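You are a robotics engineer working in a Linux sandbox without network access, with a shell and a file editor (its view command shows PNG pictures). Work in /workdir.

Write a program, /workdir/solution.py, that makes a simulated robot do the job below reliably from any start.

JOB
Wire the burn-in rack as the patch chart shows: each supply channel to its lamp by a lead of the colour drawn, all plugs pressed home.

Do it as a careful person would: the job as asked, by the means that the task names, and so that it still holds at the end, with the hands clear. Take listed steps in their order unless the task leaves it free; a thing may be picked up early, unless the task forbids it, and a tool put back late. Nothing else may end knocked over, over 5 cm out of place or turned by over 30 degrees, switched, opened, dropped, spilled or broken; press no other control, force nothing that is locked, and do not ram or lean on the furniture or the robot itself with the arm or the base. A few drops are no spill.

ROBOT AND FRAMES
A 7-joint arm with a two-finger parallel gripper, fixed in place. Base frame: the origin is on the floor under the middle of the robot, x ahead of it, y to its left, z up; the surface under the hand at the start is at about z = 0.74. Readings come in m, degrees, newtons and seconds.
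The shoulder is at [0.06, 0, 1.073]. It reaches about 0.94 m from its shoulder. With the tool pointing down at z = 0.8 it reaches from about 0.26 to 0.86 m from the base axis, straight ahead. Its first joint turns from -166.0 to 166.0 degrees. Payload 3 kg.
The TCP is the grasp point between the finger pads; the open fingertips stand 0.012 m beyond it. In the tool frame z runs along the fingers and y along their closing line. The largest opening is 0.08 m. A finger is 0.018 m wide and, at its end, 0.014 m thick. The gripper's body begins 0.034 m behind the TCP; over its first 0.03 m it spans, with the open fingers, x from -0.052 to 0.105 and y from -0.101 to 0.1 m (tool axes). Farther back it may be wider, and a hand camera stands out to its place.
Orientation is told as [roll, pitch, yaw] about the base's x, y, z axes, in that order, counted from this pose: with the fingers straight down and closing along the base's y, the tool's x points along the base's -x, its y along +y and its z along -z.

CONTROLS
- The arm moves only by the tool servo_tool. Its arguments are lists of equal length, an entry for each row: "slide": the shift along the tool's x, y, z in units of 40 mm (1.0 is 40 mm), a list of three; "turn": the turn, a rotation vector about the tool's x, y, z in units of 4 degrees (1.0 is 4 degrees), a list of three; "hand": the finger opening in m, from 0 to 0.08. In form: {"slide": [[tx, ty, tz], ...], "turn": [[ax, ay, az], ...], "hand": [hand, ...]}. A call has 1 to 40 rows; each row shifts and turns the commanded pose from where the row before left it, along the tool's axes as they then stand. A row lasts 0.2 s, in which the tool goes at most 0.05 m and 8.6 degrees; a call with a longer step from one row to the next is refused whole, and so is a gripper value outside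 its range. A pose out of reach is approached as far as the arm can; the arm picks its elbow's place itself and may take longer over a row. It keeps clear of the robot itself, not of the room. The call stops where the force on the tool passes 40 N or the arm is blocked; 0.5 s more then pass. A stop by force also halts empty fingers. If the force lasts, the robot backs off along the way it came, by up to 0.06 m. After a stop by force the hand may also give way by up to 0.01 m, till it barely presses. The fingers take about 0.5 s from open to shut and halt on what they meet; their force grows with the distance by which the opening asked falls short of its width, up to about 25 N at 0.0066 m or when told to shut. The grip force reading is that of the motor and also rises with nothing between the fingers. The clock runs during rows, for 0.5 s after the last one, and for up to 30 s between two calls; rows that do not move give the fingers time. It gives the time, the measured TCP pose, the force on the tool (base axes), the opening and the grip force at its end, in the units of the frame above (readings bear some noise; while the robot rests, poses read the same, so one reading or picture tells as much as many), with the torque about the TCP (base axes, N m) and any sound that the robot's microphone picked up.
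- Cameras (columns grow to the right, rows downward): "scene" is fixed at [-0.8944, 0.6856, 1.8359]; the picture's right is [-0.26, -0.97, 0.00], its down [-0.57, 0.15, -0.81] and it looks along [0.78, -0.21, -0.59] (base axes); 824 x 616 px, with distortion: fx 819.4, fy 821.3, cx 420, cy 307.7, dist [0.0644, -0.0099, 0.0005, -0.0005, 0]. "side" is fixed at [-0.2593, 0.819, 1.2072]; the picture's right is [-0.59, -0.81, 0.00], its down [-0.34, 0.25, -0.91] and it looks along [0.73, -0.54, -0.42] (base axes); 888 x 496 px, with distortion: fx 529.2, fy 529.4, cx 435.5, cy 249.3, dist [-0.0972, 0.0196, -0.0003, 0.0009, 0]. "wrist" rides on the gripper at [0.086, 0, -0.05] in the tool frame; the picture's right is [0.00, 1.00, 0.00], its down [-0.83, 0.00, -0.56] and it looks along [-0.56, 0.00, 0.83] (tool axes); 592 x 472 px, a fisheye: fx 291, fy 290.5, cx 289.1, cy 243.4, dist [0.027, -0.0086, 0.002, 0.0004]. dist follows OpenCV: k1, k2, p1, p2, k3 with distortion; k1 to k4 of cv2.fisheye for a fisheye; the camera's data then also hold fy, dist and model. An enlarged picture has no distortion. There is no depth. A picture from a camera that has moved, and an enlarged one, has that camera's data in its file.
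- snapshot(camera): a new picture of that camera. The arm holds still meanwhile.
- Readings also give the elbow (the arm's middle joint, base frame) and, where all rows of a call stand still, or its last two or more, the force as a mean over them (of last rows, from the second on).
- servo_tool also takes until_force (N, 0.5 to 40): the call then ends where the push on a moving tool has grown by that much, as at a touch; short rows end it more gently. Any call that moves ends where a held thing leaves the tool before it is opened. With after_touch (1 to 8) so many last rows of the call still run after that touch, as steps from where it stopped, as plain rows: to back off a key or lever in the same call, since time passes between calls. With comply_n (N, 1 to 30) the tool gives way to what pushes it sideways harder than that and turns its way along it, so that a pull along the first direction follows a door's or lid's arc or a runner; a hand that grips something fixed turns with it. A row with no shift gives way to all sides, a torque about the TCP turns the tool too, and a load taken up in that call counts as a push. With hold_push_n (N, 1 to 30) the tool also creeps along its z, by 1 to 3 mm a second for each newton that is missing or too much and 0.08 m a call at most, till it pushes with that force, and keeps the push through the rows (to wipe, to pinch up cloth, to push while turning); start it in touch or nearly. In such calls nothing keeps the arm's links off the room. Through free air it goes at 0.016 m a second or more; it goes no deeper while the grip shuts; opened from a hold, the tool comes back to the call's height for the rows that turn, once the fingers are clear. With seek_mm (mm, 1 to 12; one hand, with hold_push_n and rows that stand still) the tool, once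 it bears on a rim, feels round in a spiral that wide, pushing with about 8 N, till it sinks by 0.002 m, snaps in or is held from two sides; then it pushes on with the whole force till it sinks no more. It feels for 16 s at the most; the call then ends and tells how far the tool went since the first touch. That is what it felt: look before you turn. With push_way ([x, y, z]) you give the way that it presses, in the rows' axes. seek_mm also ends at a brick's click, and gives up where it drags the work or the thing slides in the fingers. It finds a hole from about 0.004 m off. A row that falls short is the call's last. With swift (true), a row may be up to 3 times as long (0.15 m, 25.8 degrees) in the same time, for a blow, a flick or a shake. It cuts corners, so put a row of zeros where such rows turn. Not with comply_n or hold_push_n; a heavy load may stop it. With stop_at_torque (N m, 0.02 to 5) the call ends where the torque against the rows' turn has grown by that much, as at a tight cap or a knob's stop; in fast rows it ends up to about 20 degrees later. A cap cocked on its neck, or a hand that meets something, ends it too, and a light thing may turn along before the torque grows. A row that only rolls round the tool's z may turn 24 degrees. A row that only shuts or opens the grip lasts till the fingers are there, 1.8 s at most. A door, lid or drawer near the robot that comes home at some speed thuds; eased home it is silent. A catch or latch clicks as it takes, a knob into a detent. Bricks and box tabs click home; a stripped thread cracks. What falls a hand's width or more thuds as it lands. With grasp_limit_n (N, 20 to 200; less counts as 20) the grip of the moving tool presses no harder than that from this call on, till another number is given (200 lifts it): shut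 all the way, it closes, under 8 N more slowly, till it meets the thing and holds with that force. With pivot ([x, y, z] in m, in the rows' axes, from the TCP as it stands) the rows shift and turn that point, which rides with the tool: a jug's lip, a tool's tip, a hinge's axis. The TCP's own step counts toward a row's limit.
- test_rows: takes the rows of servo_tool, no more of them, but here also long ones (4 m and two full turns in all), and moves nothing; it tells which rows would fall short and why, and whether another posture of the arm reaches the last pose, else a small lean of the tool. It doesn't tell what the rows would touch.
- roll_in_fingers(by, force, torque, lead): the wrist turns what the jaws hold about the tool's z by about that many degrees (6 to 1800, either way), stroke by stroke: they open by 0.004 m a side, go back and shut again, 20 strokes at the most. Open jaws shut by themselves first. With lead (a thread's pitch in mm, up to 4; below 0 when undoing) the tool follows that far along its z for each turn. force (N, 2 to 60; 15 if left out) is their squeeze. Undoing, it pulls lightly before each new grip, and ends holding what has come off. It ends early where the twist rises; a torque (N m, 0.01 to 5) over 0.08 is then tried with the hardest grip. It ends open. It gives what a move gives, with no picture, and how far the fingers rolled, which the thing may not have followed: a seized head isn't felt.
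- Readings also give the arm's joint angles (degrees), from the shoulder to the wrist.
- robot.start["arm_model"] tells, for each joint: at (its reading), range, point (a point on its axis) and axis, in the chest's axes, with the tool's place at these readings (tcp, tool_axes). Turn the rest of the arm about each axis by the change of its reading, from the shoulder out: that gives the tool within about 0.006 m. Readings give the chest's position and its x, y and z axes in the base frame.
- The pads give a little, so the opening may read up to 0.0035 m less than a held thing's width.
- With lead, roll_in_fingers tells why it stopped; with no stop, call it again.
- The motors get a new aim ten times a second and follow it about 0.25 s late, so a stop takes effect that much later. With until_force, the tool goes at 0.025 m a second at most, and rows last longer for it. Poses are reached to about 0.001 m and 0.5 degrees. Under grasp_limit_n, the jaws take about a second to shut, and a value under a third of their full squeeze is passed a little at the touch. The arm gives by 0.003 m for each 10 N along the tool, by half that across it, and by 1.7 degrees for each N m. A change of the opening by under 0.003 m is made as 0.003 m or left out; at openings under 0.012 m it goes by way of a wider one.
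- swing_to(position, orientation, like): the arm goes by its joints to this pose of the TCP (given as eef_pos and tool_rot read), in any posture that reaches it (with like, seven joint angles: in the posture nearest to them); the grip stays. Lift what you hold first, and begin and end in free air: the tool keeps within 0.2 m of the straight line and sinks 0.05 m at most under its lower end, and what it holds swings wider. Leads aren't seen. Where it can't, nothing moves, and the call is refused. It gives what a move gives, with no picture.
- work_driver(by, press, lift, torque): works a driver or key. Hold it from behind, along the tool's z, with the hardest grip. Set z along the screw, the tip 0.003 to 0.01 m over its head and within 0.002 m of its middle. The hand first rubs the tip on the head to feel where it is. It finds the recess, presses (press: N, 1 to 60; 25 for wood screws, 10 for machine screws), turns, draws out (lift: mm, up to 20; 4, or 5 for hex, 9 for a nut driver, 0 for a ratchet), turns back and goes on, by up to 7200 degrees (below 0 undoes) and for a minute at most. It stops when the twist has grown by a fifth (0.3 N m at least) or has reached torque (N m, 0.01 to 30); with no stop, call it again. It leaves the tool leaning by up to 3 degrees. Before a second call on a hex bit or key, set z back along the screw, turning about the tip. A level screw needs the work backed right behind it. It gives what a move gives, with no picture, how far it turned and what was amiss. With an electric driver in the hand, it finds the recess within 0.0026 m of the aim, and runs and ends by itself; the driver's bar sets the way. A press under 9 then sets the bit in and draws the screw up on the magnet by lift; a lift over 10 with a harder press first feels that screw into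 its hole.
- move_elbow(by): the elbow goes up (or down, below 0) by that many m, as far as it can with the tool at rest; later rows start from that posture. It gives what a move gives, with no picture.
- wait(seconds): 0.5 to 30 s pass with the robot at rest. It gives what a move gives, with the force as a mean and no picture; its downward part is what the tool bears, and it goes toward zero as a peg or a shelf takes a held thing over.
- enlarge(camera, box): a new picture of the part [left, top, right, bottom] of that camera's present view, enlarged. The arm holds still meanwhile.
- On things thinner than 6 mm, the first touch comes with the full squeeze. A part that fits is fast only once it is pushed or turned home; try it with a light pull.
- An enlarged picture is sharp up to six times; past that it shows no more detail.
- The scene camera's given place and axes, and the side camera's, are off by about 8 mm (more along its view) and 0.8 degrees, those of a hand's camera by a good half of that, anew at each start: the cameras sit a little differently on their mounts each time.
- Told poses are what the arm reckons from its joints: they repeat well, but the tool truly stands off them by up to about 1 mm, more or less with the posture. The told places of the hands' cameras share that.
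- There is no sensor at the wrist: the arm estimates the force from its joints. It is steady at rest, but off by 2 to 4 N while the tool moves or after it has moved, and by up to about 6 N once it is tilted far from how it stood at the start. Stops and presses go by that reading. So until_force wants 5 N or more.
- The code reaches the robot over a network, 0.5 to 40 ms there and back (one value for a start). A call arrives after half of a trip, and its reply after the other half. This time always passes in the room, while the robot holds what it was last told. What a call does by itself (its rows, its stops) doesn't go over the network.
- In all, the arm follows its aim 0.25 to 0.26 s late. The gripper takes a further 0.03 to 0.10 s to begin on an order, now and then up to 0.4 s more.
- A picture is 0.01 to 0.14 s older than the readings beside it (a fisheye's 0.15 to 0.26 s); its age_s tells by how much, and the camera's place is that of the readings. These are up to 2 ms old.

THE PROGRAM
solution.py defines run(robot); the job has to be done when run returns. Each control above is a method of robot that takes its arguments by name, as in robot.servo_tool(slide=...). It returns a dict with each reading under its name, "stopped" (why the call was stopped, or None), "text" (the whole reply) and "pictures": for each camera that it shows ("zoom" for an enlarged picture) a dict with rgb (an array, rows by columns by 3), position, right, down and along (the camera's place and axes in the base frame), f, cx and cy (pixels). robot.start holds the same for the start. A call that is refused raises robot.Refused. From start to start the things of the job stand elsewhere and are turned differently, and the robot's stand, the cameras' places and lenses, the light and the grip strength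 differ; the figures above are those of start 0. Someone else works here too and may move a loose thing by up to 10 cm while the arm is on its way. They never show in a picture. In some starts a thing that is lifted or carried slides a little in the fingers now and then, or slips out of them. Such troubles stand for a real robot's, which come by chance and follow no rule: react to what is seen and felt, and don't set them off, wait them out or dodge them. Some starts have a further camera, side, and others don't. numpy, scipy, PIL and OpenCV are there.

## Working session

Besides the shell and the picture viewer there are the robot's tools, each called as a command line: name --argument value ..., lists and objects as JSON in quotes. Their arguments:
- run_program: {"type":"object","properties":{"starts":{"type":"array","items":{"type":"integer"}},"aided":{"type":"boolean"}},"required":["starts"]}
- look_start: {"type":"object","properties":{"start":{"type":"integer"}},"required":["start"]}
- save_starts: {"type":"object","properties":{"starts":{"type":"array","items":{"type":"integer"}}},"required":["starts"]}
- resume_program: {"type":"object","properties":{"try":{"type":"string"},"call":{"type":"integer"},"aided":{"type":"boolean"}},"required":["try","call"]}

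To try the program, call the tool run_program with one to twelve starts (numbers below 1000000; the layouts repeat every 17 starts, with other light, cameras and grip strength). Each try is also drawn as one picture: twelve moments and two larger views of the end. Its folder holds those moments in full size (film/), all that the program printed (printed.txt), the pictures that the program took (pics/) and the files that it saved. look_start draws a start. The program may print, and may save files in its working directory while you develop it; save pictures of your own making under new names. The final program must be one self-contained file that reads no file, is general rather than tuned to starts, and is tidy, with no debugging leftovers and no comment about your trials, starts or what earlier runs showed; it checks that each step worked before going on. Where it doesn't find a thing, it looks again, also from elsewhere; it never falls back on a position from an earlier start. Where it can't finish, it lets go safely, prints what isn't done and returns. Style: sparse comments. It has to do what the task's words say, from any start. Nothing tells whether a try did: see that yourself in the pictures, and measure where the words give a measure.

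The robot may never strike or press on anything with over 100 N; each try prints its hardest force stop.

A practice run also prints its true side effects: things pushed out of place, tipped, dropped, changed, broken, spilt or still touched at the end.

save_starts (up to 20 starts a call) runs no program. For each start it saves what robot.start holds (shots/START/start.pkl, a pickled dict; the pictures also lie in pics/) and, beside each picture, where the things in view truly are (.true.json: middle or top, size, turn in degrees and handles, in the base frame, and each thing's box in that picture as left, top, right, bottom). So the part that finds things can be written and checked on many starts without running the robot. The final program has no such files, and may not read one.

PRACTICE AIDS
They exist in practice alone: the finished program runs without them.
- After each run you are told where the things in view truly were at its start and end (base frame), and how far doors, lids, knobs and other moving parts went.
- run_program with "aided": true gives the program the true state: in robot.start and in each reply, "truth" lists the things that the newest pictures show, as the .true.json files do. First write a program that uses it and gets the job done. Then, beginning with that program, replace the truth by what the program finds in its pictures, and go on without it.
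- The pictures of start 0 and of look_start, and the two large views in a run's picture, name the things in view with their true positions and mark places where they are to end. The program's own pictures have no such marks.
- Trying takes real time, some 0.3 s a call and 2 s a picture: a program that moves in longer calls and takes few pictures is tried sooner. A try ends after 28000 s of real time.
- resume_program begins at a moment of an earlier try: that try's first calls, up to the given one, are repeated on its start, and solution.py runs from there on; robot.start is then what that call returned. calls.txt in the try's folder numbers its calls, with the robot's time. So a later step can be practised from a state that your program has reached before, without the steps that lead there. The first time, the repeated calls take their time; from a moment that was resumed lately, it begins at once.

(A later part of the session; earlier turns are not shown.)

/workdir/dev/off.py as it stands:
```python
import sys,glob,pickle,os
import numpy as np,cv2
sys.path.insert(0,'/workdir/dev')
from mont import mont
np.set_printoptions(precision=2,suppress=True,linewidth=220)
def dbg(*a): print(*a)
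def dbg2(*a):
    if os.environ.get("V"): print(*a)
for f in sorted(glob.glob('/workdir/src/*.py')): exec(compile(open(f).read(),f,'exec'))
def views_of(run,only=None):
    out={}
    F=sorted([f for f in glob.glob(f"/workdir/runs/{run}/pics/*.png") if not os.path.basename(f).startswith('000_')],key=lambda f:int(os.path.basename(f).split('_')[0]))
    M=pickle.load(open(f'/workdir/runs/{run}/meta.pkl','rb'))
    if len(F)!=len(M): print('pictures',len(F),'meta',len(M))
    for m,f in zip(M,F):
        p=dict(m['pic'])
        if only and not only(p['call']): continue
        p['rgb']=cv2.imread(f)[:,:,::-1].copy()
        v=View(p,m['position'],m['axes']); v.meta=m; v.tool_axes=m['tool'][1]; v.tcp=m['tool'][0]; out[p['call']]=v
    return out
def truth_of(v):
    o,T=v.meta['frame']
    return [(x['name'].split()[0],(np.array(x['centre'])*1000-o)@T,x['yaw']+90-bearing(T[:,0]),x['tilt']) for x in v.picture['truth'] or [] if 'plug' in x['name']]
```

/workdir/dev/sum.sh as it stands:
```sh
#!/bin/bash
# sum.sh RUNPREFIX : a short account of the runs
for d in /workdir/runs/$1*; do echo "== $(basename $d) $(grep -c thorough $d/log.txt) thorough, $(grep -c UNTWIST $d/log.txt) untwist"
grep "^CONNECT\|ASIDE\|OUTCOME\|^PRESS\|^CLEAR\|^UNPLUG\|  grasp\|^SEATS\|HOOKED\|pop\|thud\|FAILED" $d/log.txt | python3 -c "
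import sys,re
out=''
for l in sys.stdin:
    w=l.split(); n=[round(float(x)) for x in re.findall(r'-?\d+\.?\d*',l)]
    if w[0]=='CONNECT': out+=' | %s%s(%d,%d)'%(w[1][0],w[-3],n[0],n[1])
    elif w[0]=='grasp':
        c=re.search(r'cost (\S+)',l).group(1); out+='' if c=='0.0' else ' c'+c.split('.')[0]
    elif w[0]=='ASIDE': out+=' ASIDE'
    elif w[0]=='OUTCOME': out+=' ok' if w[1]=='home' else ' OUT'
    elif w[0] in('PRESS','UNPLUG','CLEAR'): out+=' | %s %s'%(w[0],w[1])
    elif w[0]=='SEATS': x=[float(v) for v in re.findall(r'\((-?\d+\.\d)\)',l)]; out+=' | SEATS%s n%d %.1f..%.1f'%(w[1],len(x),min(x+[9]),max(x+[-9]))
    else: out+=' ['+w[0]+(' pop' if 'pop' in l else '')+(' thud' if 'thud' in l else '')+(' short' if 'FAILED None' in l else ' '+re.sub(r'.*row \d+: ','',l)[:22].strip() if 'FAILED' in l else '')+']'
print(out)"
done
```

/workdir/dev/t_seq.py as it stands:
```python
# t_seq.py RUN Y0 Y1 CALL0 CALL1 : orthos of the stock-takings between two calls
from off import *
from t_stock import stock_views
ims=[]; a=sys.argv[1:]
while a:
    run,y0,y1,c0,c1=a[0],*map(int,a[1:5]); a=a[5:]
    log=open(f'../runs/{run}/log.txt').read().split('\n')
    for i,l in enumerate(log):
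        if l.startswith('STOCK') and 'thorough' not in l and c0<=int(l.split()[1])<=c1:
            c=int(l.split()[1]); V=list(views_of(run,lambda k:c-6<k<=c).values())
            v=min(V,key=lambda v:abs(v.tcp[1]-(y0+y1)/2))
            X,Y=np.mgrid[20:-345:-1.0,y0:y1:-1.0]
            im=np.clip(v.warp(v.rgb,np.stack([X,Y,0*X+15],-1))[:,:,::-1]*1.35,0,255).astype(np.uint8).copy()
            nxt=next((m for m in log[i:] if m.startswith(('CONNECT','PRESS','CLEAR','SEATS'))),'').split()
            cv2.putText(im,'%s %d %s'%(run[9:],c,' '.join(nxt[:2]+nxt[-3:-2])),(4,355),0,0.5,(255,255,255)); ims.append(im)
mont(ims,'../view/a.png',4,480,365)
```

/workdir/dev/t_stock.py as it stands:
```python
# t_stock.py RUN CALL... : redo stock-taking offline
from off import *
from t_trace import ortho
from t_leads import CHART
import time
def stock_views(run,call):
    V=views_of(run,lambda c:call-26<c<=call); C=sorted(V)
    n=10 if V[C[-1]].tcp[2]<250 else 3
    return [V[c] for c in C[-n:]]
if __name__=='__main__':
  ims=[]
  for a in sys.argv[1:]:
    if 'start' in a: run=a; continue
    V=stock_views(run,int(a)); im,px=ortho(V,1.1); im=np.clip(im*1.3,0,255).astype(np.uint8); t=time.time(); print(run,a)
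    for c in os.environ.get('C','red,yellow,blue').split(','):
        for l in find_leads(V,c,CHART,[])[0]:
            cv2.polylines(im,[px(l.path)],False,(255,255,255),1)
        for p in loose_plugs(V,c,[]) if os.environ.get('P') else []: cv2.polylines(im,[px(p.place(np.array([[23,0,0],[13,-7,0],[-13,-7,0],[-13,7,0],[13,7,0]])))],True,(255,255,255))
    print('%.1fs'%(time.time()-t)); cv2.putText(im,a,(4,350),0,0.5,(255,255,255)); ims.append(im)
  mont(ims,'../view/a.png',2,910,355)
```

run_program --starts '[97,87,99,86,85,91]'

```text
start 97: the program ran to its end; ended at 663 s after 379 calls; force stops 0; side effects: none; picture: runs/013_start97/film.png
truly, at the start (base frame, m): red patch lead middle [0.167, 0.445, 0.743]; red plug middle [0.267, 0.524, 0.747], turned -66.0 degrees; red plug middle [0.292, 0.467, 0.747], turned -66.0 degrees; blue patch lead middle [0.301, 0.378, 0.743]; blue plug middle [0.385, 0.474, 0.747], turned -55.0 degrees; blue plug middle [0.421, 0.423, 0.747], turned -55.0 degrees; yellow patch lead middle [0.378, 0.255, 0.743]; yellow plug middle [0.47, 0.343, 0.747], turned -60.0 degrees; yellow plug middle [0.5, 0.29, 0.747], turned -60.0 degrees; yellow patch lead middle [0.543, 0.128, 0.743]; yellow plug middle [0.561, 0.254, 0.747], turned -22.0 degrees; yellow plug middle [0.619, 0.231, 0.747], turned -22.0 degrees; red patch lead middle [0.593, 0.026, 0.743]; red plug middle [0.624, 0.15, 0.747], turned -30.0 degrees; red plug middle [0.678, 0.12, 0.747], turned -32.0 degrees; blue patch lead middle [0.624, 0.011, 0.744]
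truly, at the end (base frame, m): red patch lead middle [0.365, 0.414, 0.759]; red plug middle [0.388, 0.558, 0.782], turned -45.0 degrees; red plug middle [0.512, 0.434, 0.782], turned -45.0 degrees; blue patch lead middle [0.366, 0.442, 0.763]; blue plug middle [0.328, 0.618, 0.782], turned -45.0 degrees; blue plug middle [0.541, 0.404, 0.782], turned -45.0 degrees; yellow patch lead middle [0.445, 0.34, 0.76]; yellow plug middle [0.448, 0.498, 0.782], turned -45.0 degrees; yellow plug middle [0.601, 0.345, 0.782], turned -45.0 degrees; yellow patch lead middle [0.574, 0.212, 0.761]; yellow plug middle [0.571, 0.375, 0.782], turned -45.0 degrees; yellow plug middle [0.724, 0.222, 0.782], turned -45.0 degrees; red patch lead middle [0.669, 0.14, 0.761]; red plug middle [0.631, 0.315, 0.782], turned -45.0 degrees; red plug middle [0.844, 0.102, 0.782], turned -45.0 degrees; blue patch lead middle [0.636, 0.144, 0.759]
steps 12 time 662.9 undone 0

start 87: the program ran to its end; ended at 666 s after 383 calls; force stops 0; side effects: none; picture: runs/013_start87/film.png
truly, at the start (base frame, m): red patch lead middle [0.043, 0.608, 0.743]; red plug middle [0.139, 0.693, 0.747], turned -63.0 degrees; red plug middle [0.167, 0.637, 0.747], turned -63.0 degrees; blue patch lead middle [0.205, 0.447, 0.744]; blue plug middle [0.304, 0.544, 0.747], turned -56.0 degrees; blue plug middle [0.317, 0.48, 0.747], turned -53.0 degrees; yellow patch lead middle [0.259, 0.494, 0.743]; yellow plug middle [0.344, 0.588, 0.747], turned -56.0 degrees; yellow plug middle [0.38, 0.537, 0.747], turned -56.0 degrees; yellow patch lead middle [0.393, 0.323, 0.743]; yellow plug middle [0.408, 0.45, 0.747], turned -21.0 degrees; yellow plug middle [0.466, 0.428, 0.747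], turned -21.0 degrees; red patch lead middle [0.49, 0.242, 0.744]; red plug middle [0.553, 0.362, 0.747], turned -40.0 degrees; red plug middle [0.588, 0.309, 0.747], turned -38.0 degrees; blue patch lead middle [0.56, 0.185, 0.744]
truly, at the end (base frame, m): red patch lead middle [0.264, 0.586, 0.76]; red plug middle [0.282, 0.735, 0.782], turned -45.0 degrees; red plug middle [0.406, 0.611, 0.782], turned -45.0 degrees; blue patch lead middle [0.26, 0.619, 0.76]; blue plug middle [0.222, 0.795, 0.782], turned -45.0 degrees; blue plug middle [0.435, 0.581, 0.782], turned -45.0 degrees; yellow patch lead middle [0.336, 0.519, 0.76]; yellow plug middle [0.342, 0.674, 0.782], turned -45.0 degrees; yellow plug middle [0.495, 0.522, 0.782], turned -45.0 degrees; yellow patch lead middle [0.459, 0.397, 0.759]; yellow plug middle [0.465, 0.551, 0.782], turned -45.0 degrees; yellow plug middle [0.618, 0.399, 0.782], turned -45.0 degrees; red patch lead middle [0.563, 0.316, 0.759]; red plug middle [0.525, 0.492, 0.782], turned -45.0 degrees; red plug middle [0.738, 0.278, 0.782], turned -45.0 degrees; blue patch lead middle [0.529, 0.32, 0.76]
steps 12 time 665.6 undone 0

start 99: the program ran to its end; ended at 676 s after 385 calls; force stops 0; side effects: none; picture: runs/013_start99/film.png
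truly, at the start (base frame, m): red patch lead middle [0.171, 0.661, 0.743]; red plug middle [0.229, 0.775, 0.747], turned -41.0 degrees; red plug middle [0.275, 0.734, 0.747], turned -41.0 degrees; blue patch lead middle [0.23, 0.541, 0.743]; blue plug middle [0.319, 0.633, 0.747], turned -58.0 degrees; blue plug middle [0.352, 0.58, 0.747], turned -58.0 degrees; yellow patch lead middle [0.4, 0.388, 0.743]; yellow plug middle [0.401, 0.516, 0.747], turned -14.0 degrees; yellow plug middle [0.461, 0.501, 0.747], turned -14.0 degrees; yellow patch lead middle [0.477, 0.304, 0.743]; yellow plug middle [0.499, 0.43, 0.747], turned -24.0 degrees; yellow plug middle [0.555, 0.405, 0.747], turned -24.0 degrees; red patch lead middle [0.566, 0.21, 0.743]; red plug middle [0.581, 0.314, 0.747], turned -43.0 degrees; red plug middle [0.657, 0.323, 0.747], turned -26.0 degrees; blue patch lead middle [0.601, 0.178, 0.745]
truly, at the end (base frame, m): red patch lead middle [0.331, 0.589, 0.759]; red plug middle [0.353, 0.735, 0.782], turned -45.0 degrees; red plug middle [0.476, 0.611, 0.782], turned -45.0 degrees; blue patch lead middle [0.331, 0.619, 0.758]; blue plug middle [0.292, 0.794, 0.781], turned -45.0 degrees; blue plug middle [0.506, 0.581, 0.782], turned -45.0 degrees; yellow patch lead middle [0.41, 0.516, 0.761]; yellow plug middle [0.413, 0.674, 0.782], turned -45.0 degrees; yellow plug middle [0.565, 0.522, 0.782], turned -45.0 degrees; yellow patch lead middle [0.538, 0.39, 0.76]; yellow plug middle [0.536, 0.551, 0.782], turned -45.0 degrees; yellow plug middle [0.688, 0.399, 0.782], turned -45.0 degrees; red patch lead middle [0.632, 0.317, 0.762]; red plug middle [0.595, 0.492, 0.782], turned -45.0 degrees; red plug middle [0.808, 0.279, 0.782], turned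 -46.0 degrees; blue patch lead middle [0.601, 0.32, 0.761]
steps 12 time 676.2 undone 0

start 86: the program ran to its end; ended at 663 s after 385 calls; force stops 0; side effects: none; picture: runs/013_start86/film.png
truly, at the start (base frame, m): red patch lead middle [0.266, 0.449, 0.744]; red plug middle [0.254, 0.578, 0.747], turned -8.0 degrees; red plug middle [0.314, 0.565, 0.747], turned -9.0 degrees; blue patch lead middle [0.264, 0.4, 0.745]; blue plug middle [0.325, 0.512, 0.747], turned -35.0 degrees; blue plug middle [0.371, 0.471, 0.747], turned -45.0 degrees; yellow patch lead middle [0.317, 0.322, 0.743]; yellow plug middle [0.433, 0.379, 0.747], turned -67.0 degrees; yellow plug middle [0.442, 0.321, 0.747], turned -80.0 degrees; yellow patch lead middle [0.427, 0.229, 0.765]; yellow plug middle [0.509, 0.312, 0.747], turned -18.0 degrees; yellow plug middle [0.548, 0.269, 0.747], turned 15.0 degrees; red patch lead middle [0.471, 0.141, 0.743]; red plug middle [0.577, 0.211, 0.747], turned -67.0 degrees; red plug middle [0.598, 0.155, 0.747], turned -71.0 degrees; blue patch lead middle [0.607, 0.052, 0.743]
truly, at the end (base frame, m): red patch lead middle [0.335, 0.445, 0.76]; red plug middle [0.353, 0.593, 0.782], turned -45.0 degrees; red plug middle [0.476, 0.469, 0.782], turned -45.0 degrees; blue patch lead middle [0.335, 0.475, 0.759]; blue plug middle [0.293, 0.653, 0.782], turned -45.0 degrees; blue plug middle [0.506, 0.44, 0.782], turned -45.0 degrees; yellow patch lead middle [0.411, 0.375, 0.759]; yellow plug middle [0.413, 0.533, 0.782], turned -45.0 degrees; yellow plug middle [0.565, 0.38, 0.782], turned -45.0 degrees; yellow patch lead middle [0.53, 0.257, 0.762]; yellow plug middle [0.536, 0.41, 0.782], turned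 -45.0 degrees; yellow plug middle [0.688, 0.257, 0.782], turned 4.0 degrees; red patch lead middle [0.629, 0.177, 0.767]; red plug middle [0.595, 0.35, 0.782], turned -45.0 degrees; red plug middle [0.809, 0.137, 0.782], turned -45.0 degrees; blue patch lead middle [0.616, 0.166, 0.761]
steps 12 time 662.8 undone 0

start 85: the program ran to its end; ended at 864 s after 484 calls; force stops 0; side effects: none; picture: runs/013_start85/film.png
truly, at the start (base frame, m): red patch lead middle [0.155, 0.42, 0.745]; red plug middle [0.148, 0.552, 0.747], turned -9.0 degrees; red plug middle [0.205, 0.532, 0.747], turned -9.0 degrees; blue patch lead middle [0.214, 0.389, 0.743]; blue plug middle [0.282, 0.497, 0.747], turned -44.0 degrees; blue plug middle [0.325, 0.453, 0.747], turned -46.0 degrees; yellow patch lead middle [0.349, 0.291, 0.744]; yellow plug middle [0.386, 0.415, 0.747], turned -31.0 degrees; yellow plug middle [0.438, 0.381, 0.747], turned -30.0 degrees; yellow patch lead middle [0.412, 0.244, 0.744]; yellow plug middle [0.491, 0.344, 0.747], turned -50.0 degrees; yellow plug middle [0.528, 0.295, 0.747], turned -54.0 degrees; red patch lead middle [0.5, 0.126, 0.744]; red plug middle [0.567, 0.238, 0.747], turned -44.0 degrees; red plug middle [0.603, 0.193, 0.747], turned -46.0 degrees; blue patch lead middle [0.598, 0.093, 0.744]
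truly, at the end (base frame, m): red patch lead middle [0.301, 0.479, 0.76]; red plug middle [0.317, 0.628, 0.782], turned -45.0 degrees; red plug middle [0.441, 0.505, 0.782], turned -45.0 degrees; blue patch lead middle [0.295, 0.514, 0.76]; blue plug middle [0.257, 0.689, 0.782], turned -45.0 degrees; blue plug middle [0.471, 0.475, 0.782], turned -45.0 degrees; yellow patch lead middle [0.385, 0.406, 0.757]; yellow plug middle [0.377, 0.568, 0.782], turned -45.0 degrees; yellow plug middle [0.53, 0.416, 0.782], turned -45.0 degrees; yellow patch lead middle [0.5, 0.286, 0.759]; yellow plug middle [0.5, 0.445, 0.781], turned -45.0 degrees; yellow plug middle [0.653, 0.293, 0.782], turned -45.0 degrees; red patch lead middle [0.596, 0.21, 0.766]; red plug middle [0.56, 0.386, 0.782], turned -45.0 degrees; red plug middle [0.773, 0.172, 0.782], turned -45.0 degrees; blue patch lead middle [0.571, 0.208, 0.759]
steps 15 time 864.1 undone 0

start 91: the program ran to its end; ended at 728 s after 407 calls; force stops 0; side effects: none; picture: runs/013_start91/film.png
truly, at the start (base frame, m): red patch lead middle [0.089, 0.596, 0.744]; red plug middle [0.137, 0.714, 0.747], turned -34.0 degrees; red plug middle [0.187, 0.678, 0.747], turned -39.0 degrees; blue patch lead middle [0.181, 0.571, 0.743]; blue plug middle [0.299, 0.62, 0.747], turned -81.0 degrees; blue plug middle [0.309, 0.559, 0.747], turned -82.0 degrees; yellow patch lead middle [0.327, 0.416, 0.743]; yellow plug middle [0.366, 0.537, 0.747], turned -32.0 degrees; yellow plug middle [0.419, 0.504, 0.747], turned -32.0 degrees; yellow patch lead middle [0.43, 0.33, 0.744]; yellow plug middle [0.479, 0.449, 0.747], turned -34.0 degrees; yellow plug middle [0.527, 0.411, 0.747], turned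 -40.0 degrees; red patch lead middle [0.468, 0.242, 0.744]; red plug middle [0.54, 0.345, 0.747], turned -47.0 degrees; red plug middle [0.584, 0.299, 0.747], turned -47.0 degrees; blue patch lead middle [0.555, 0.149, 0.743]
truly, at the end (base frame, m): red patch lead middle [0.262, 0.588, 0.758]; red plug middle [0.282, 0.734, 0.782], turned -45.0 degrees; red plug middle [0.406, 0.61, 0.782], turned -43.0 degrees; blue patch lead middle [0.259, 0.62, 0.76]; blue plug middle [0.222, 0.795, 0.782], turned -45.0 degrees; blue plug middle [0.435, 0.581, 0.782], turned -45.0 degrees; yellow patch lead middle [0.338, 0.517, 0.76]; yellow plug middle [0.342, 0.674, 0.782], turned -45.0 degrees; yellow plug middle [0.495, 0.522, 0.782], turned -45.0 degrees; yellow patch lead middle [0.465, 0.392, 0.76]; yellow plug middle [0.465, 0.551, 0.782], turned -45.0 degrees; yellow plug middle [0.618, 0.399, 0.782], turned -45.0 degrees; red patch lead middle [0.561, 0.317, 0.764]; red plug middle [0.524, 0.492, 0.782], turned -45.0 degrees; red plug middle [0.738, 0.278, 0.782], turned -45.0 degrees; blue patch lead middle [0.543, 0.309, 0.759]
steps 13 time 727.9 undone 0
```

```bash
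cd /workdir; dev/sum.sh 013; grep -n "yD\|CONNECT yellow.* D" -A28 runs/013_start86/log.txt | cut -c1-200 | head -60
```

```text
== 013_start85 1 thorough, 1 untwist
 | b2(-132,150) ok | bA(-127,212) ok | yC(-115,80) ok | r5(-112,-172) ok | yD(-100,-105) c4 ok | b6(-66,-319) ok | bE(-91,-375) ok | rF(-113,-223) ok | y4(-101,16) ok | y3(-45,-24) c106 ASIDE [#315 the force on the tool] | y3(-47,-20) c90 ASIDE [#336 the force on the tool] | y3(-52,-19) c81 ASIDE [#355 the force on the tool] | y3(-54,-17) c68 ok | r1(-161,292) c7 ok | rB(-185,346) ok | SEATS460 n12 -0.3..1.5 | PRESS 4 | SEATS484 n12 -0.2..0.3
== 013_start86 0 thorough, 1 untwist
 | rF(-149,-204) ok | b2(-86,181) ok | bE(-92,-316) ok | yD(-104,-88) ok | bA(-89,243) c8 ok | y4(-143,24) ok | yC(-107,72) c4 ok | r5(-119,-153) ok | y3(-97,-40) ok | b6(-90,-253) ok | r1(-69,293) c6 ok | rB(-95,338) c11 ok | SEATS385 n12 -0.3..0.3
== 013_start87 0 thorough, 1 untwist
 | y3(-126,-11) ok | r5(-85,-175) ok | rF(-94,-241) ok | yD(-101,-67) c4 ok | y4(-84,71) ok | b2(-169,76) ok | yC(-70,135) ok | bA(-88,135) ok | r1(-164,292) ok | rB(-140,350) ok | b6(-78,-318) c14 ok | bE(-97,-378) c0 ok | SEATS383 n12 -0.2..0.4
== 013_start91 0 thorough, 1 untwist
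 | r1(-120,307) ok | bA(-78,186) c6 ok | y4(-79,20) ok | yC(-93,81) c0 ok | b2(-76,112) c16 ok | y3(-75,-60) ok | yD(-64,-124) ok | b6(-107,-307) ok | bE(-110,-367) ok | rB(-131,369) ok | rF(-107,-240) c8 ok | r5(-101,-176) c43 ASIDE | r5(-138,-165) c24 ok | SEATS407 n12 -0.3..0.3
== 013_start97 0 thorough, 1 untwist
 | y4(-123,11) ok | b2(-86,162) ok | r1(-145,284) ok | rB(-118,340) ok | bA(-73,222) ok | yC(-107,71) c2 ok | rF(-118,-235) ok | yD(-82,-114) ok | b6(-101,-294) ok | r5(-134,-174) c2 ok | bE(-140,-351) ok | y3(-106,-57) ok | SEATS379 n12 -0.5..0.3
== 013_start99 0 thorough, 1 untwist
 | y4(-102,37) ok | b2(-122,171) ok | r1(-67,335) ok | bA(-106,231) ok | r5(-148,-179) [#164 the force on the tool] ok | yD(-103,-97) c0 ok | b6(-103,-304) [#221 the force on the tool] ok | yC(-133,91) ok | rF(-79,-233) ok | bE(-125,-362) ok | y3(-124,-38) ok | rB(-72,395) c12 ok | SEATS385 n12 -1.0..0.3
124:CONNECT yellow [-104.34  -87.81    6.53] D try 1
125-  #121 t=208/505 to [-19.3 -87.8 160. ] err [ 1.   0.3 -0.1] yaw 0 F [ 0. -0.  1.] gap 25.6 J 17 28 14 106 -9 46 -8  
126-  #123 t=210/511 to [-69.3 -17.8 140. ] err [-0.1 -0.7 -0.6] yaw 0 F [-0. -1.  1.] gap 25.6 J 20 21 16 121 -9 38 -2  
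127-  #125 t=212/516 to [ -69.3 -157.8  140. ] err [ 0.1 -0.3 -0. ] yaw -0 F [1. 1. 1.] gap 25.6 J 11 26 12 113 -8 41 -15  
128-  #127 t=214/519 to [-104.3  -87.8   80. ] err [ 0.1  0.  -0.1] yaw -0 F [ 0. -1.  2.] gap 25.6 J 14 25 12 129 -10 20 -9  
129-  inspect 128 [-103.93  -87.71    6.82] yaw -29 pitch 0 [0.86, 0.89, 0.84, 0.86] 
130-  grasp [-106.55  -86.23   16.  ] slide [0. 0. 0.] cost 0.0 clutter 1947
131-  #129 t=216/526 to [-119.1  -79.1   72. ] err [0.1 0.4 0.2] yaw -30 F [-1. -1.  0.] gap 25.6 J 34 23 -5 137 -11 5 25  
132-  #130 t=220/529 to [-106.5  -86.2   16. ] err [0.7 0.4 0.2] yaw -30 F [-1. -1.  2.] gap 25.6 J 34 34 -5 131 -11 0 25  
133-  #131 t=221/533 to [-106.2  -86.    16.1] err [0.3 0.2 0.1] yaw -30 F [-1. -1.  2.] gap 13.2 J 34 34 -5 131 -11 0 25  
134-  over pin False [0. 0. 0.]
135-  #132 t=223/538 to [-106.5  -86.2   72. ] err [-1.   0.4 -0.3] yaw -30 F [-2.  2. -0.] gap 13.2 J 32 25 -4 134 -11 6 24  
136-  #133 t=226/547 to [ -39.5 -195.    72. ] err [-0.4 -0.5  0.1] yaw 0 F [-2.  0.  1.] gap 13.2 J 1 38 18 112 -13 19 -18  
137-  #134 t=228/550 to [ -39.5 -195.    51.4] err [-0.   0.  -0.1] yaw -0 F [-1.  0.  2.] gap 13.2 J 3 40 16 111 -14 17 -17  
138-   held [-0.15 -0.    9.72] -> [-0.52 -0.07 10.05] pitch -0.0 -> 0.5 [0.89]  
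139-  #136 t=230/556 to [ -28.9 -195.    51.7] err [-0.4  0.6  0.2] yaw 0 F [-2. -0.  1.] gap 13.2 J 3 41 16 108 -13 19 -16  
140-  #137 t=231/560 to [ -19.9 -195.    51.7] err [-2.   0.4  0. ] yaw 0 F [-10.   1.   2.] gap 13.2 J 4 42 17 106 -13 20 -16  
141-   depth 3.9 F [-9.69  1.21  2.3 ]
142-  #138 t=234/566 to [ -10.4 -195.    51.7] err [-4.8  0.3  0. ] yaw 0 F [-18.   5.   6.] gap 13.2 J 4 43 16 105 -13 21 -16 snap 
143-  #139 t=235/568 to [ -14.  -195.    51.7] err [-1.1  0.4 -0.1] yaw 0 F [-7.  3.  3.] gap 13.2 J 4 43 16 105 -13 21 -16  
144-  OUTCOME home
145-  #140 t=237/571 to [ -14.  -195.    51.7] err [-1.2  0.5 -0.1] yaw 0 F [-1.  0.  1.] gap 26.4 J 4 43 16 105 -13 20 -16  
146-  #141 t=238/573 to [ -20.2 -194.5   82. ] err [ 1.2 -0.6  0.4] yaw 0 F [-1. -0.  0.] gap 26.4 J 3 39 18 107 -12 23 -17  
147-  #142 t=239/574 to [ -70.  -195.1  150. ] err [ 0.7  0.8 -0.6] yaw 0 F [-0. -1. -1.] gap 26.4 J 0 26 19 113 -10 37 -18  
148-  #143 t=241/575 to [-115. -220.  270.] err [ 0.5 -0.3  0.6] yaw 0 F [2. 0. 2.] gap 26.4 J 2 20 18 98 -13 76 -20  
149-  #145 t=243/579 to [-115.    0.  270.] err [ 0.8  0.1 -0.2] yaw 0 F [-0. -1.  2.] gap 26.4 J 12 10 26 113 -6 72 -2  
150-  #147 t=245/584 to [-115.  220.  270.] err [ 1.   0.  -0.5] yaw -0 F [-0. -2.  0.] gap 26.4 J 26 14 35 110 -3 72 19  
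151-STOCK 148
152-   red ['F-0.8 0.91', '-93,338,6/36 0.89', '-59,287,6/34 0.85', '-119,-152,6/49 0.85'] [9, 623, 623]
```

View /workdir/runs/013_start86/film.png

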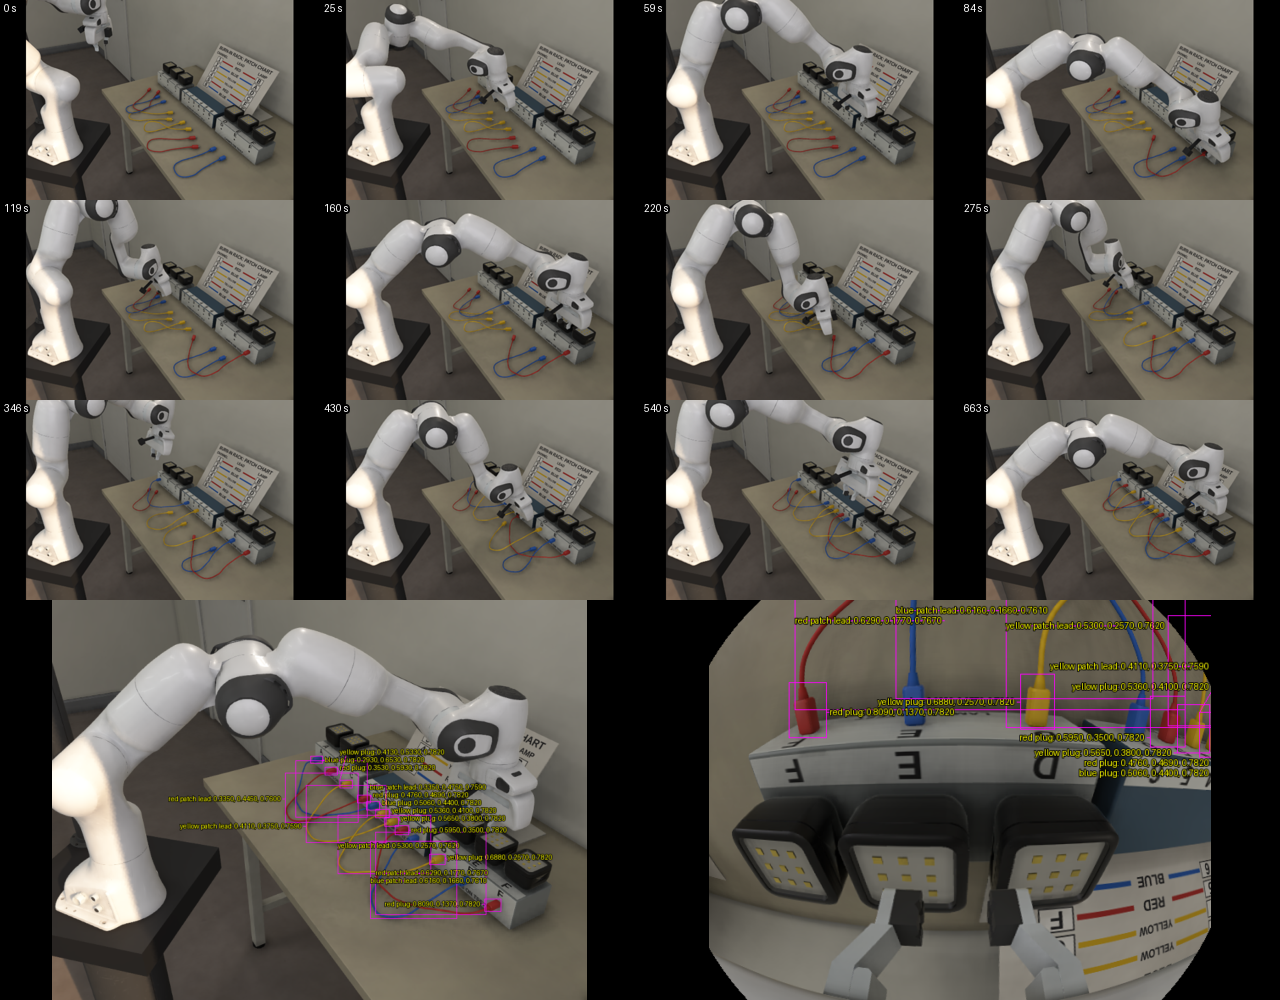

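```bash
cd /workdir/dev && python t_seq.py 013_start85 240 -240 100 390 013_start91 0 -480 300 380; grep -n "ORDER\|CONNECT\|ASIDE\|  grasp\|inspect\|FAILED" ../runs/013_start85/log.txt | cut -c1-190 | sed -n '12,80p'; cat t_insp.py
```

```text
108:  grasp [-118.05   79.65   16.  ] slide [0. 0. 0.] cost 0.0 clutter 1590
133:  ORDER 13 5d1 Dc1d2 F 4 3c4 1c2 B 6c3 Ec1
134:CONNECT red [-111.86 -172.43    6.43] 5 try 1
139:  inspect 141 [-112.14 -172.48    7.03] yaw 1 pitch 1 [0.83, 0.88, 0.84, 0.87] 
140:  grasp [-115.14 -172.54   16.  ] slide [0. 0. 0.] cost 0.0 clutter 1832
165:  ORDER 10 Dc2d1 6 E Fc1 4 1c2 3c4 B
166:CONNECT yellow [ -99.58 -105.03    6.96] D try 1
171:  inspect 169 [ -99.56 -104.99    7.17] yaw -9 pitch 0 [0.76, 0.84, 0.81, 0.88] 
172:  grasp [-102.52 -104.52   16.15] slide [13.83 -2.19  0.  ] cost 4.7 clutter 2025
198:  ORDER 13 6 E F 4d6 3c4 1c2 B
199:CONNECT blue [ -66.3  -318.68    6.53] 6 try 1
204:  inspect 198 [ -66.6  -318.15    7.14] yaw -24 pitch 0 [0.82, 0.91, 0.88, 0.92] 
205:  grasp [ -69.35 -316.94   16.11] slide [0. 0. 0.] cost 0.0 clutter 1761
230:  ORDER 23 E F 4d16 3c4 1c2 B
231:CONNECT blue [ -90.77 -374.89    6.11] E try 1
236:  inspect 226 [ -90.75 -374.65    6.7 ] yaw -44 pitch 1 [0.79, 0.89, 0.88, 0.92] 
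237:  grasp [ -92.9  -372.55   16.  ] slide [0. 0. 0.] cost 0.0 clutter 126
262:  ORDER 20 Fc1 4d13 1c2 B 3c4
263:CONNECT red [-112.56 -223.44    6.5 ] F try 1
268:  inspect 254 [-112.8  -223.66    7.28] yaw -47 pitch -1 [0.81, 0.87, 0.84, 0.9] 
269:  grasp [-114.83 -221.45   16.36] slide [0. 0. 0.] cost 0.0 clutter 1525
294:  ORDER 13 4d7 1c2 B 3c4
295:CONNECT yellow [-100.62   16.45    7.5 ] 4 try 1
300:  inspect 282 [-100.25   17.      6.99] yaw 28 pitch -1 [0.82, 0.89, 0.81, 0.85] 
301:  grasp [-102.89   15.57   16.07] slide [0. 0. 0.] cost 0.0 clutter 2902
326:  ORDER 28 3c14d12 1c2 B
327:CONNECT yellow [-45.43 -23.77   9.23] 3 try 1
332:  inspect 310 [-45.53 -23.31   9.27] yaw -25 pitch -14 [0.73, 0.67, 0.7, 0.77] 
333:  grasp [-48.17 -22.08  22.29] slide [0. 0. 0.] cost 106.6 clutter 4117
334:  ASIDE [-60.09  21.02  18.76] yaw -13 slide [-6.81  1.62  0.  ] cost 14.2 to [-130.    -53.77    7.  ]
339:  #315 t=568/1294 to [-193.3  -60.1   30. ] err [82.2 52.   7.2] yaw -11 F [ 1. -1.  1.] gap 3.4 J 34 28 6 129 -7 21 13  FAILED stopped in row 6: the force on the tool changed by as much
350:  ORDER 28 3c14d12 1c2 B
351:CONNECT yellow [-47.09 -20.39   8.7 ] 3 try 2
356:  inspect 332 [-47.7  -20.16   9.02] yaw -21 pitch -8 [0.72, 0.63, 0.67, 0.8] 
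357:  grasp [-50.46 -19.08  18.43] slide [-55.45 -40.38  11.98] cost 90.4 clutter 4224
358:  ASIDE [-61.8   18.88  14.23] yaw -10 slide [0. 0. 0.] cost 19.4 to [-130.    -50.39    7.  ]
362:  #336 t=605/1355 to [-194.4  -55.3   25.2] err [79.6 48.6  6.9] yaw -8 F [ 2. -1.  0.] gap 3.4 J 33 29 7 130 -10 20 12  FAILED stopped in row 6: the force on the tool changed by as much
373:  ORDER 28 3c14d12 1c2 B
374:CONNECT yellow [-51.78 -19.27   7.95] 3 try 3
379:  inspect 353 [-51.76 -19.36   8.35] yaw -20 pitch -8 [0.79, 0.57, 0.74, 0.79] 
380:  grasp [-54.55 -18.34  17.78] slide [-47.64 -42.41  11.93] cost 81.4 clutter 4197
381:  ASIDE [-99.45  31.5    5.35] yaw -28 slide [0. 0. 0.] cost 17.2 to [-130.    -49.27    7.  ]
383:  #355 t=639/1415 to [-151.2   12.1   13.7] err [0.3 0.2 1.3] yaw -28 F [-2. -1.  3.] gap 25.5 J 37 28 5 136 -10 15 35  FAILED stopped in row 14: the force on the tool changed by as much
396:  ORDER 30 3c14d13 1c2 B
397:CONNECT yellow [-54.34 -16.99   7.6 ] 3 try 4
402:  inspect 374 [-54.06 -16.95   7.61] yaw -15 pitch -6 [0.77, 0.67, 0.67, 0.83] 
403:  grasp [-56.95 -16.19  16.91] slide [-21.68  55.31  12.36] cost 68.5 clutter 4103
430:  ORDER 2 1c2 B
431:CONNECT red [-160.58  291.68    6.35] 1 try 1
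436:  inspect 404 [-160.68  291.61    6.96] yaw 37 pitch 2 [0.76, 0.88, 0.82, 0.87] 
437:  grasp [-163.07  289.79   16.  ] slide [0. 0. 0.] cost 7.7 clutter 1241
462:  ORDER 0 B
463:CONNECT red [-185.01  345.6     7.26] B try 1
468:  inspect 432 [-184.95  346.11    6.52] yaw 59 pitch -0 [0.81, 0.84, 0.82, 0.84] 
469:  grasp [-186.49  343.54   16.  ] slide [0. 0. 0.] cost 0.0 clutter 312
494:  ORDER 0 
518:  ORDER 0 
524:  ORDER 0 
# t_insp.py RUN CALL... : redo inspections offline and draw clutter
from off import *
import off
class FakeArm:
    def __init__(s,v): s.origin,s.turn=v.meta['frame']
def redo(run,call):
    log=open(f'../runs/{run}/log.txt').read().split('\n')
    i=[k for k,l in enumerate(log) if l.startswith(f'  inspect {call} ')][0]
    colour=[l for l in log[:i] if l.startswith(('CONNECT','CLEAR'))][-1].split()[1]
    n=[float(x) for x in re.findall(r'-?\d+\.?\d*',log[i])]
    V=list(views_of(run,lambda c:call-7<=c<=call).values())[-4:]
    p=fit_loose(Plug(colour,np.array(n[1:4]),attitude(n[4],n[5])),V)
    cable=trace(p,V,90)[0][0]
    return V,p,cable,clutter_round(p,cable,V)
def crop(v,p,R=95,S=380):
    X,Y=np.mgrid[R:-R:S*1j,R:-R:S*1j]; return np.ascontiguousarray(v.warp(v.rgb,np.stack([X,Y,0*X],-1)+p.centre)[:,:,::-1])
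if __name__=='__main__':
  ims=[]
  for a in sys.argv[1:]:
    if 'start' in a: run=a; continue
    V,p,cable,(P,own)=redo(run,int(a)); arm=FakeArm(V[0])
    ims+=[np.clip(crop(v,p)*1.4,0,255).astype(np.uint8) for v in V]
    im=np.full((380,380,3),40,np.uint8); px=lambda q:np.int32(np.stack([190-2*(q[...,1]-p.centre[1]),190-2*(q[...,0]-p.centre[0])],-1))
    cm=cv2.applyColorMap(np.arange(256,dtype=np.uint8)[None],cv2.COLORMAP_JET)[0]
    for k in np.argsort(P[:,2]): cv2.circle(im,tuple(map(int,px(P[k]))),2,(150,150,150) if own[k] else tuple(map(int,cm[int(min(255,P[k,2]*5.5))])),-1)
    cv2.polylines(im,[px(p.place(np.array([[13,7,0],[13,-7,0],[-13,-7,0],[-13,7,0]])))],True,(255,255,255))
    g=min(plug_grasps(arm,p,(P,own)),key=lambda g:g.cost); g2=min(cable_grasps(arm,cable,(P,own)),key=lambda g:g.cost)
    for gg,c in ((g,(255,0,255)),(g2,(255,255,255))):
      for s in (1,-1): cv2.polylines(im,[px(gg.landing+np.array([[9,s*13,0],[9,s*27,0],[-9,s*27,0],[-9,s*13,0]])@attitude(bearing(gg.axes[:,1])-90).T)],True,c)
    cv2.putText(im,'%s c %.0f z %.0f lift %.0f; cable %.0f'%(a,g.cost,g.place[2],g.landing[2]-g.place[2],g2.cost),(4,14),0,0.45,(255,255,255)); ims.append(im)
  mont(ims,"../view/a.png",5,380,380)
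```

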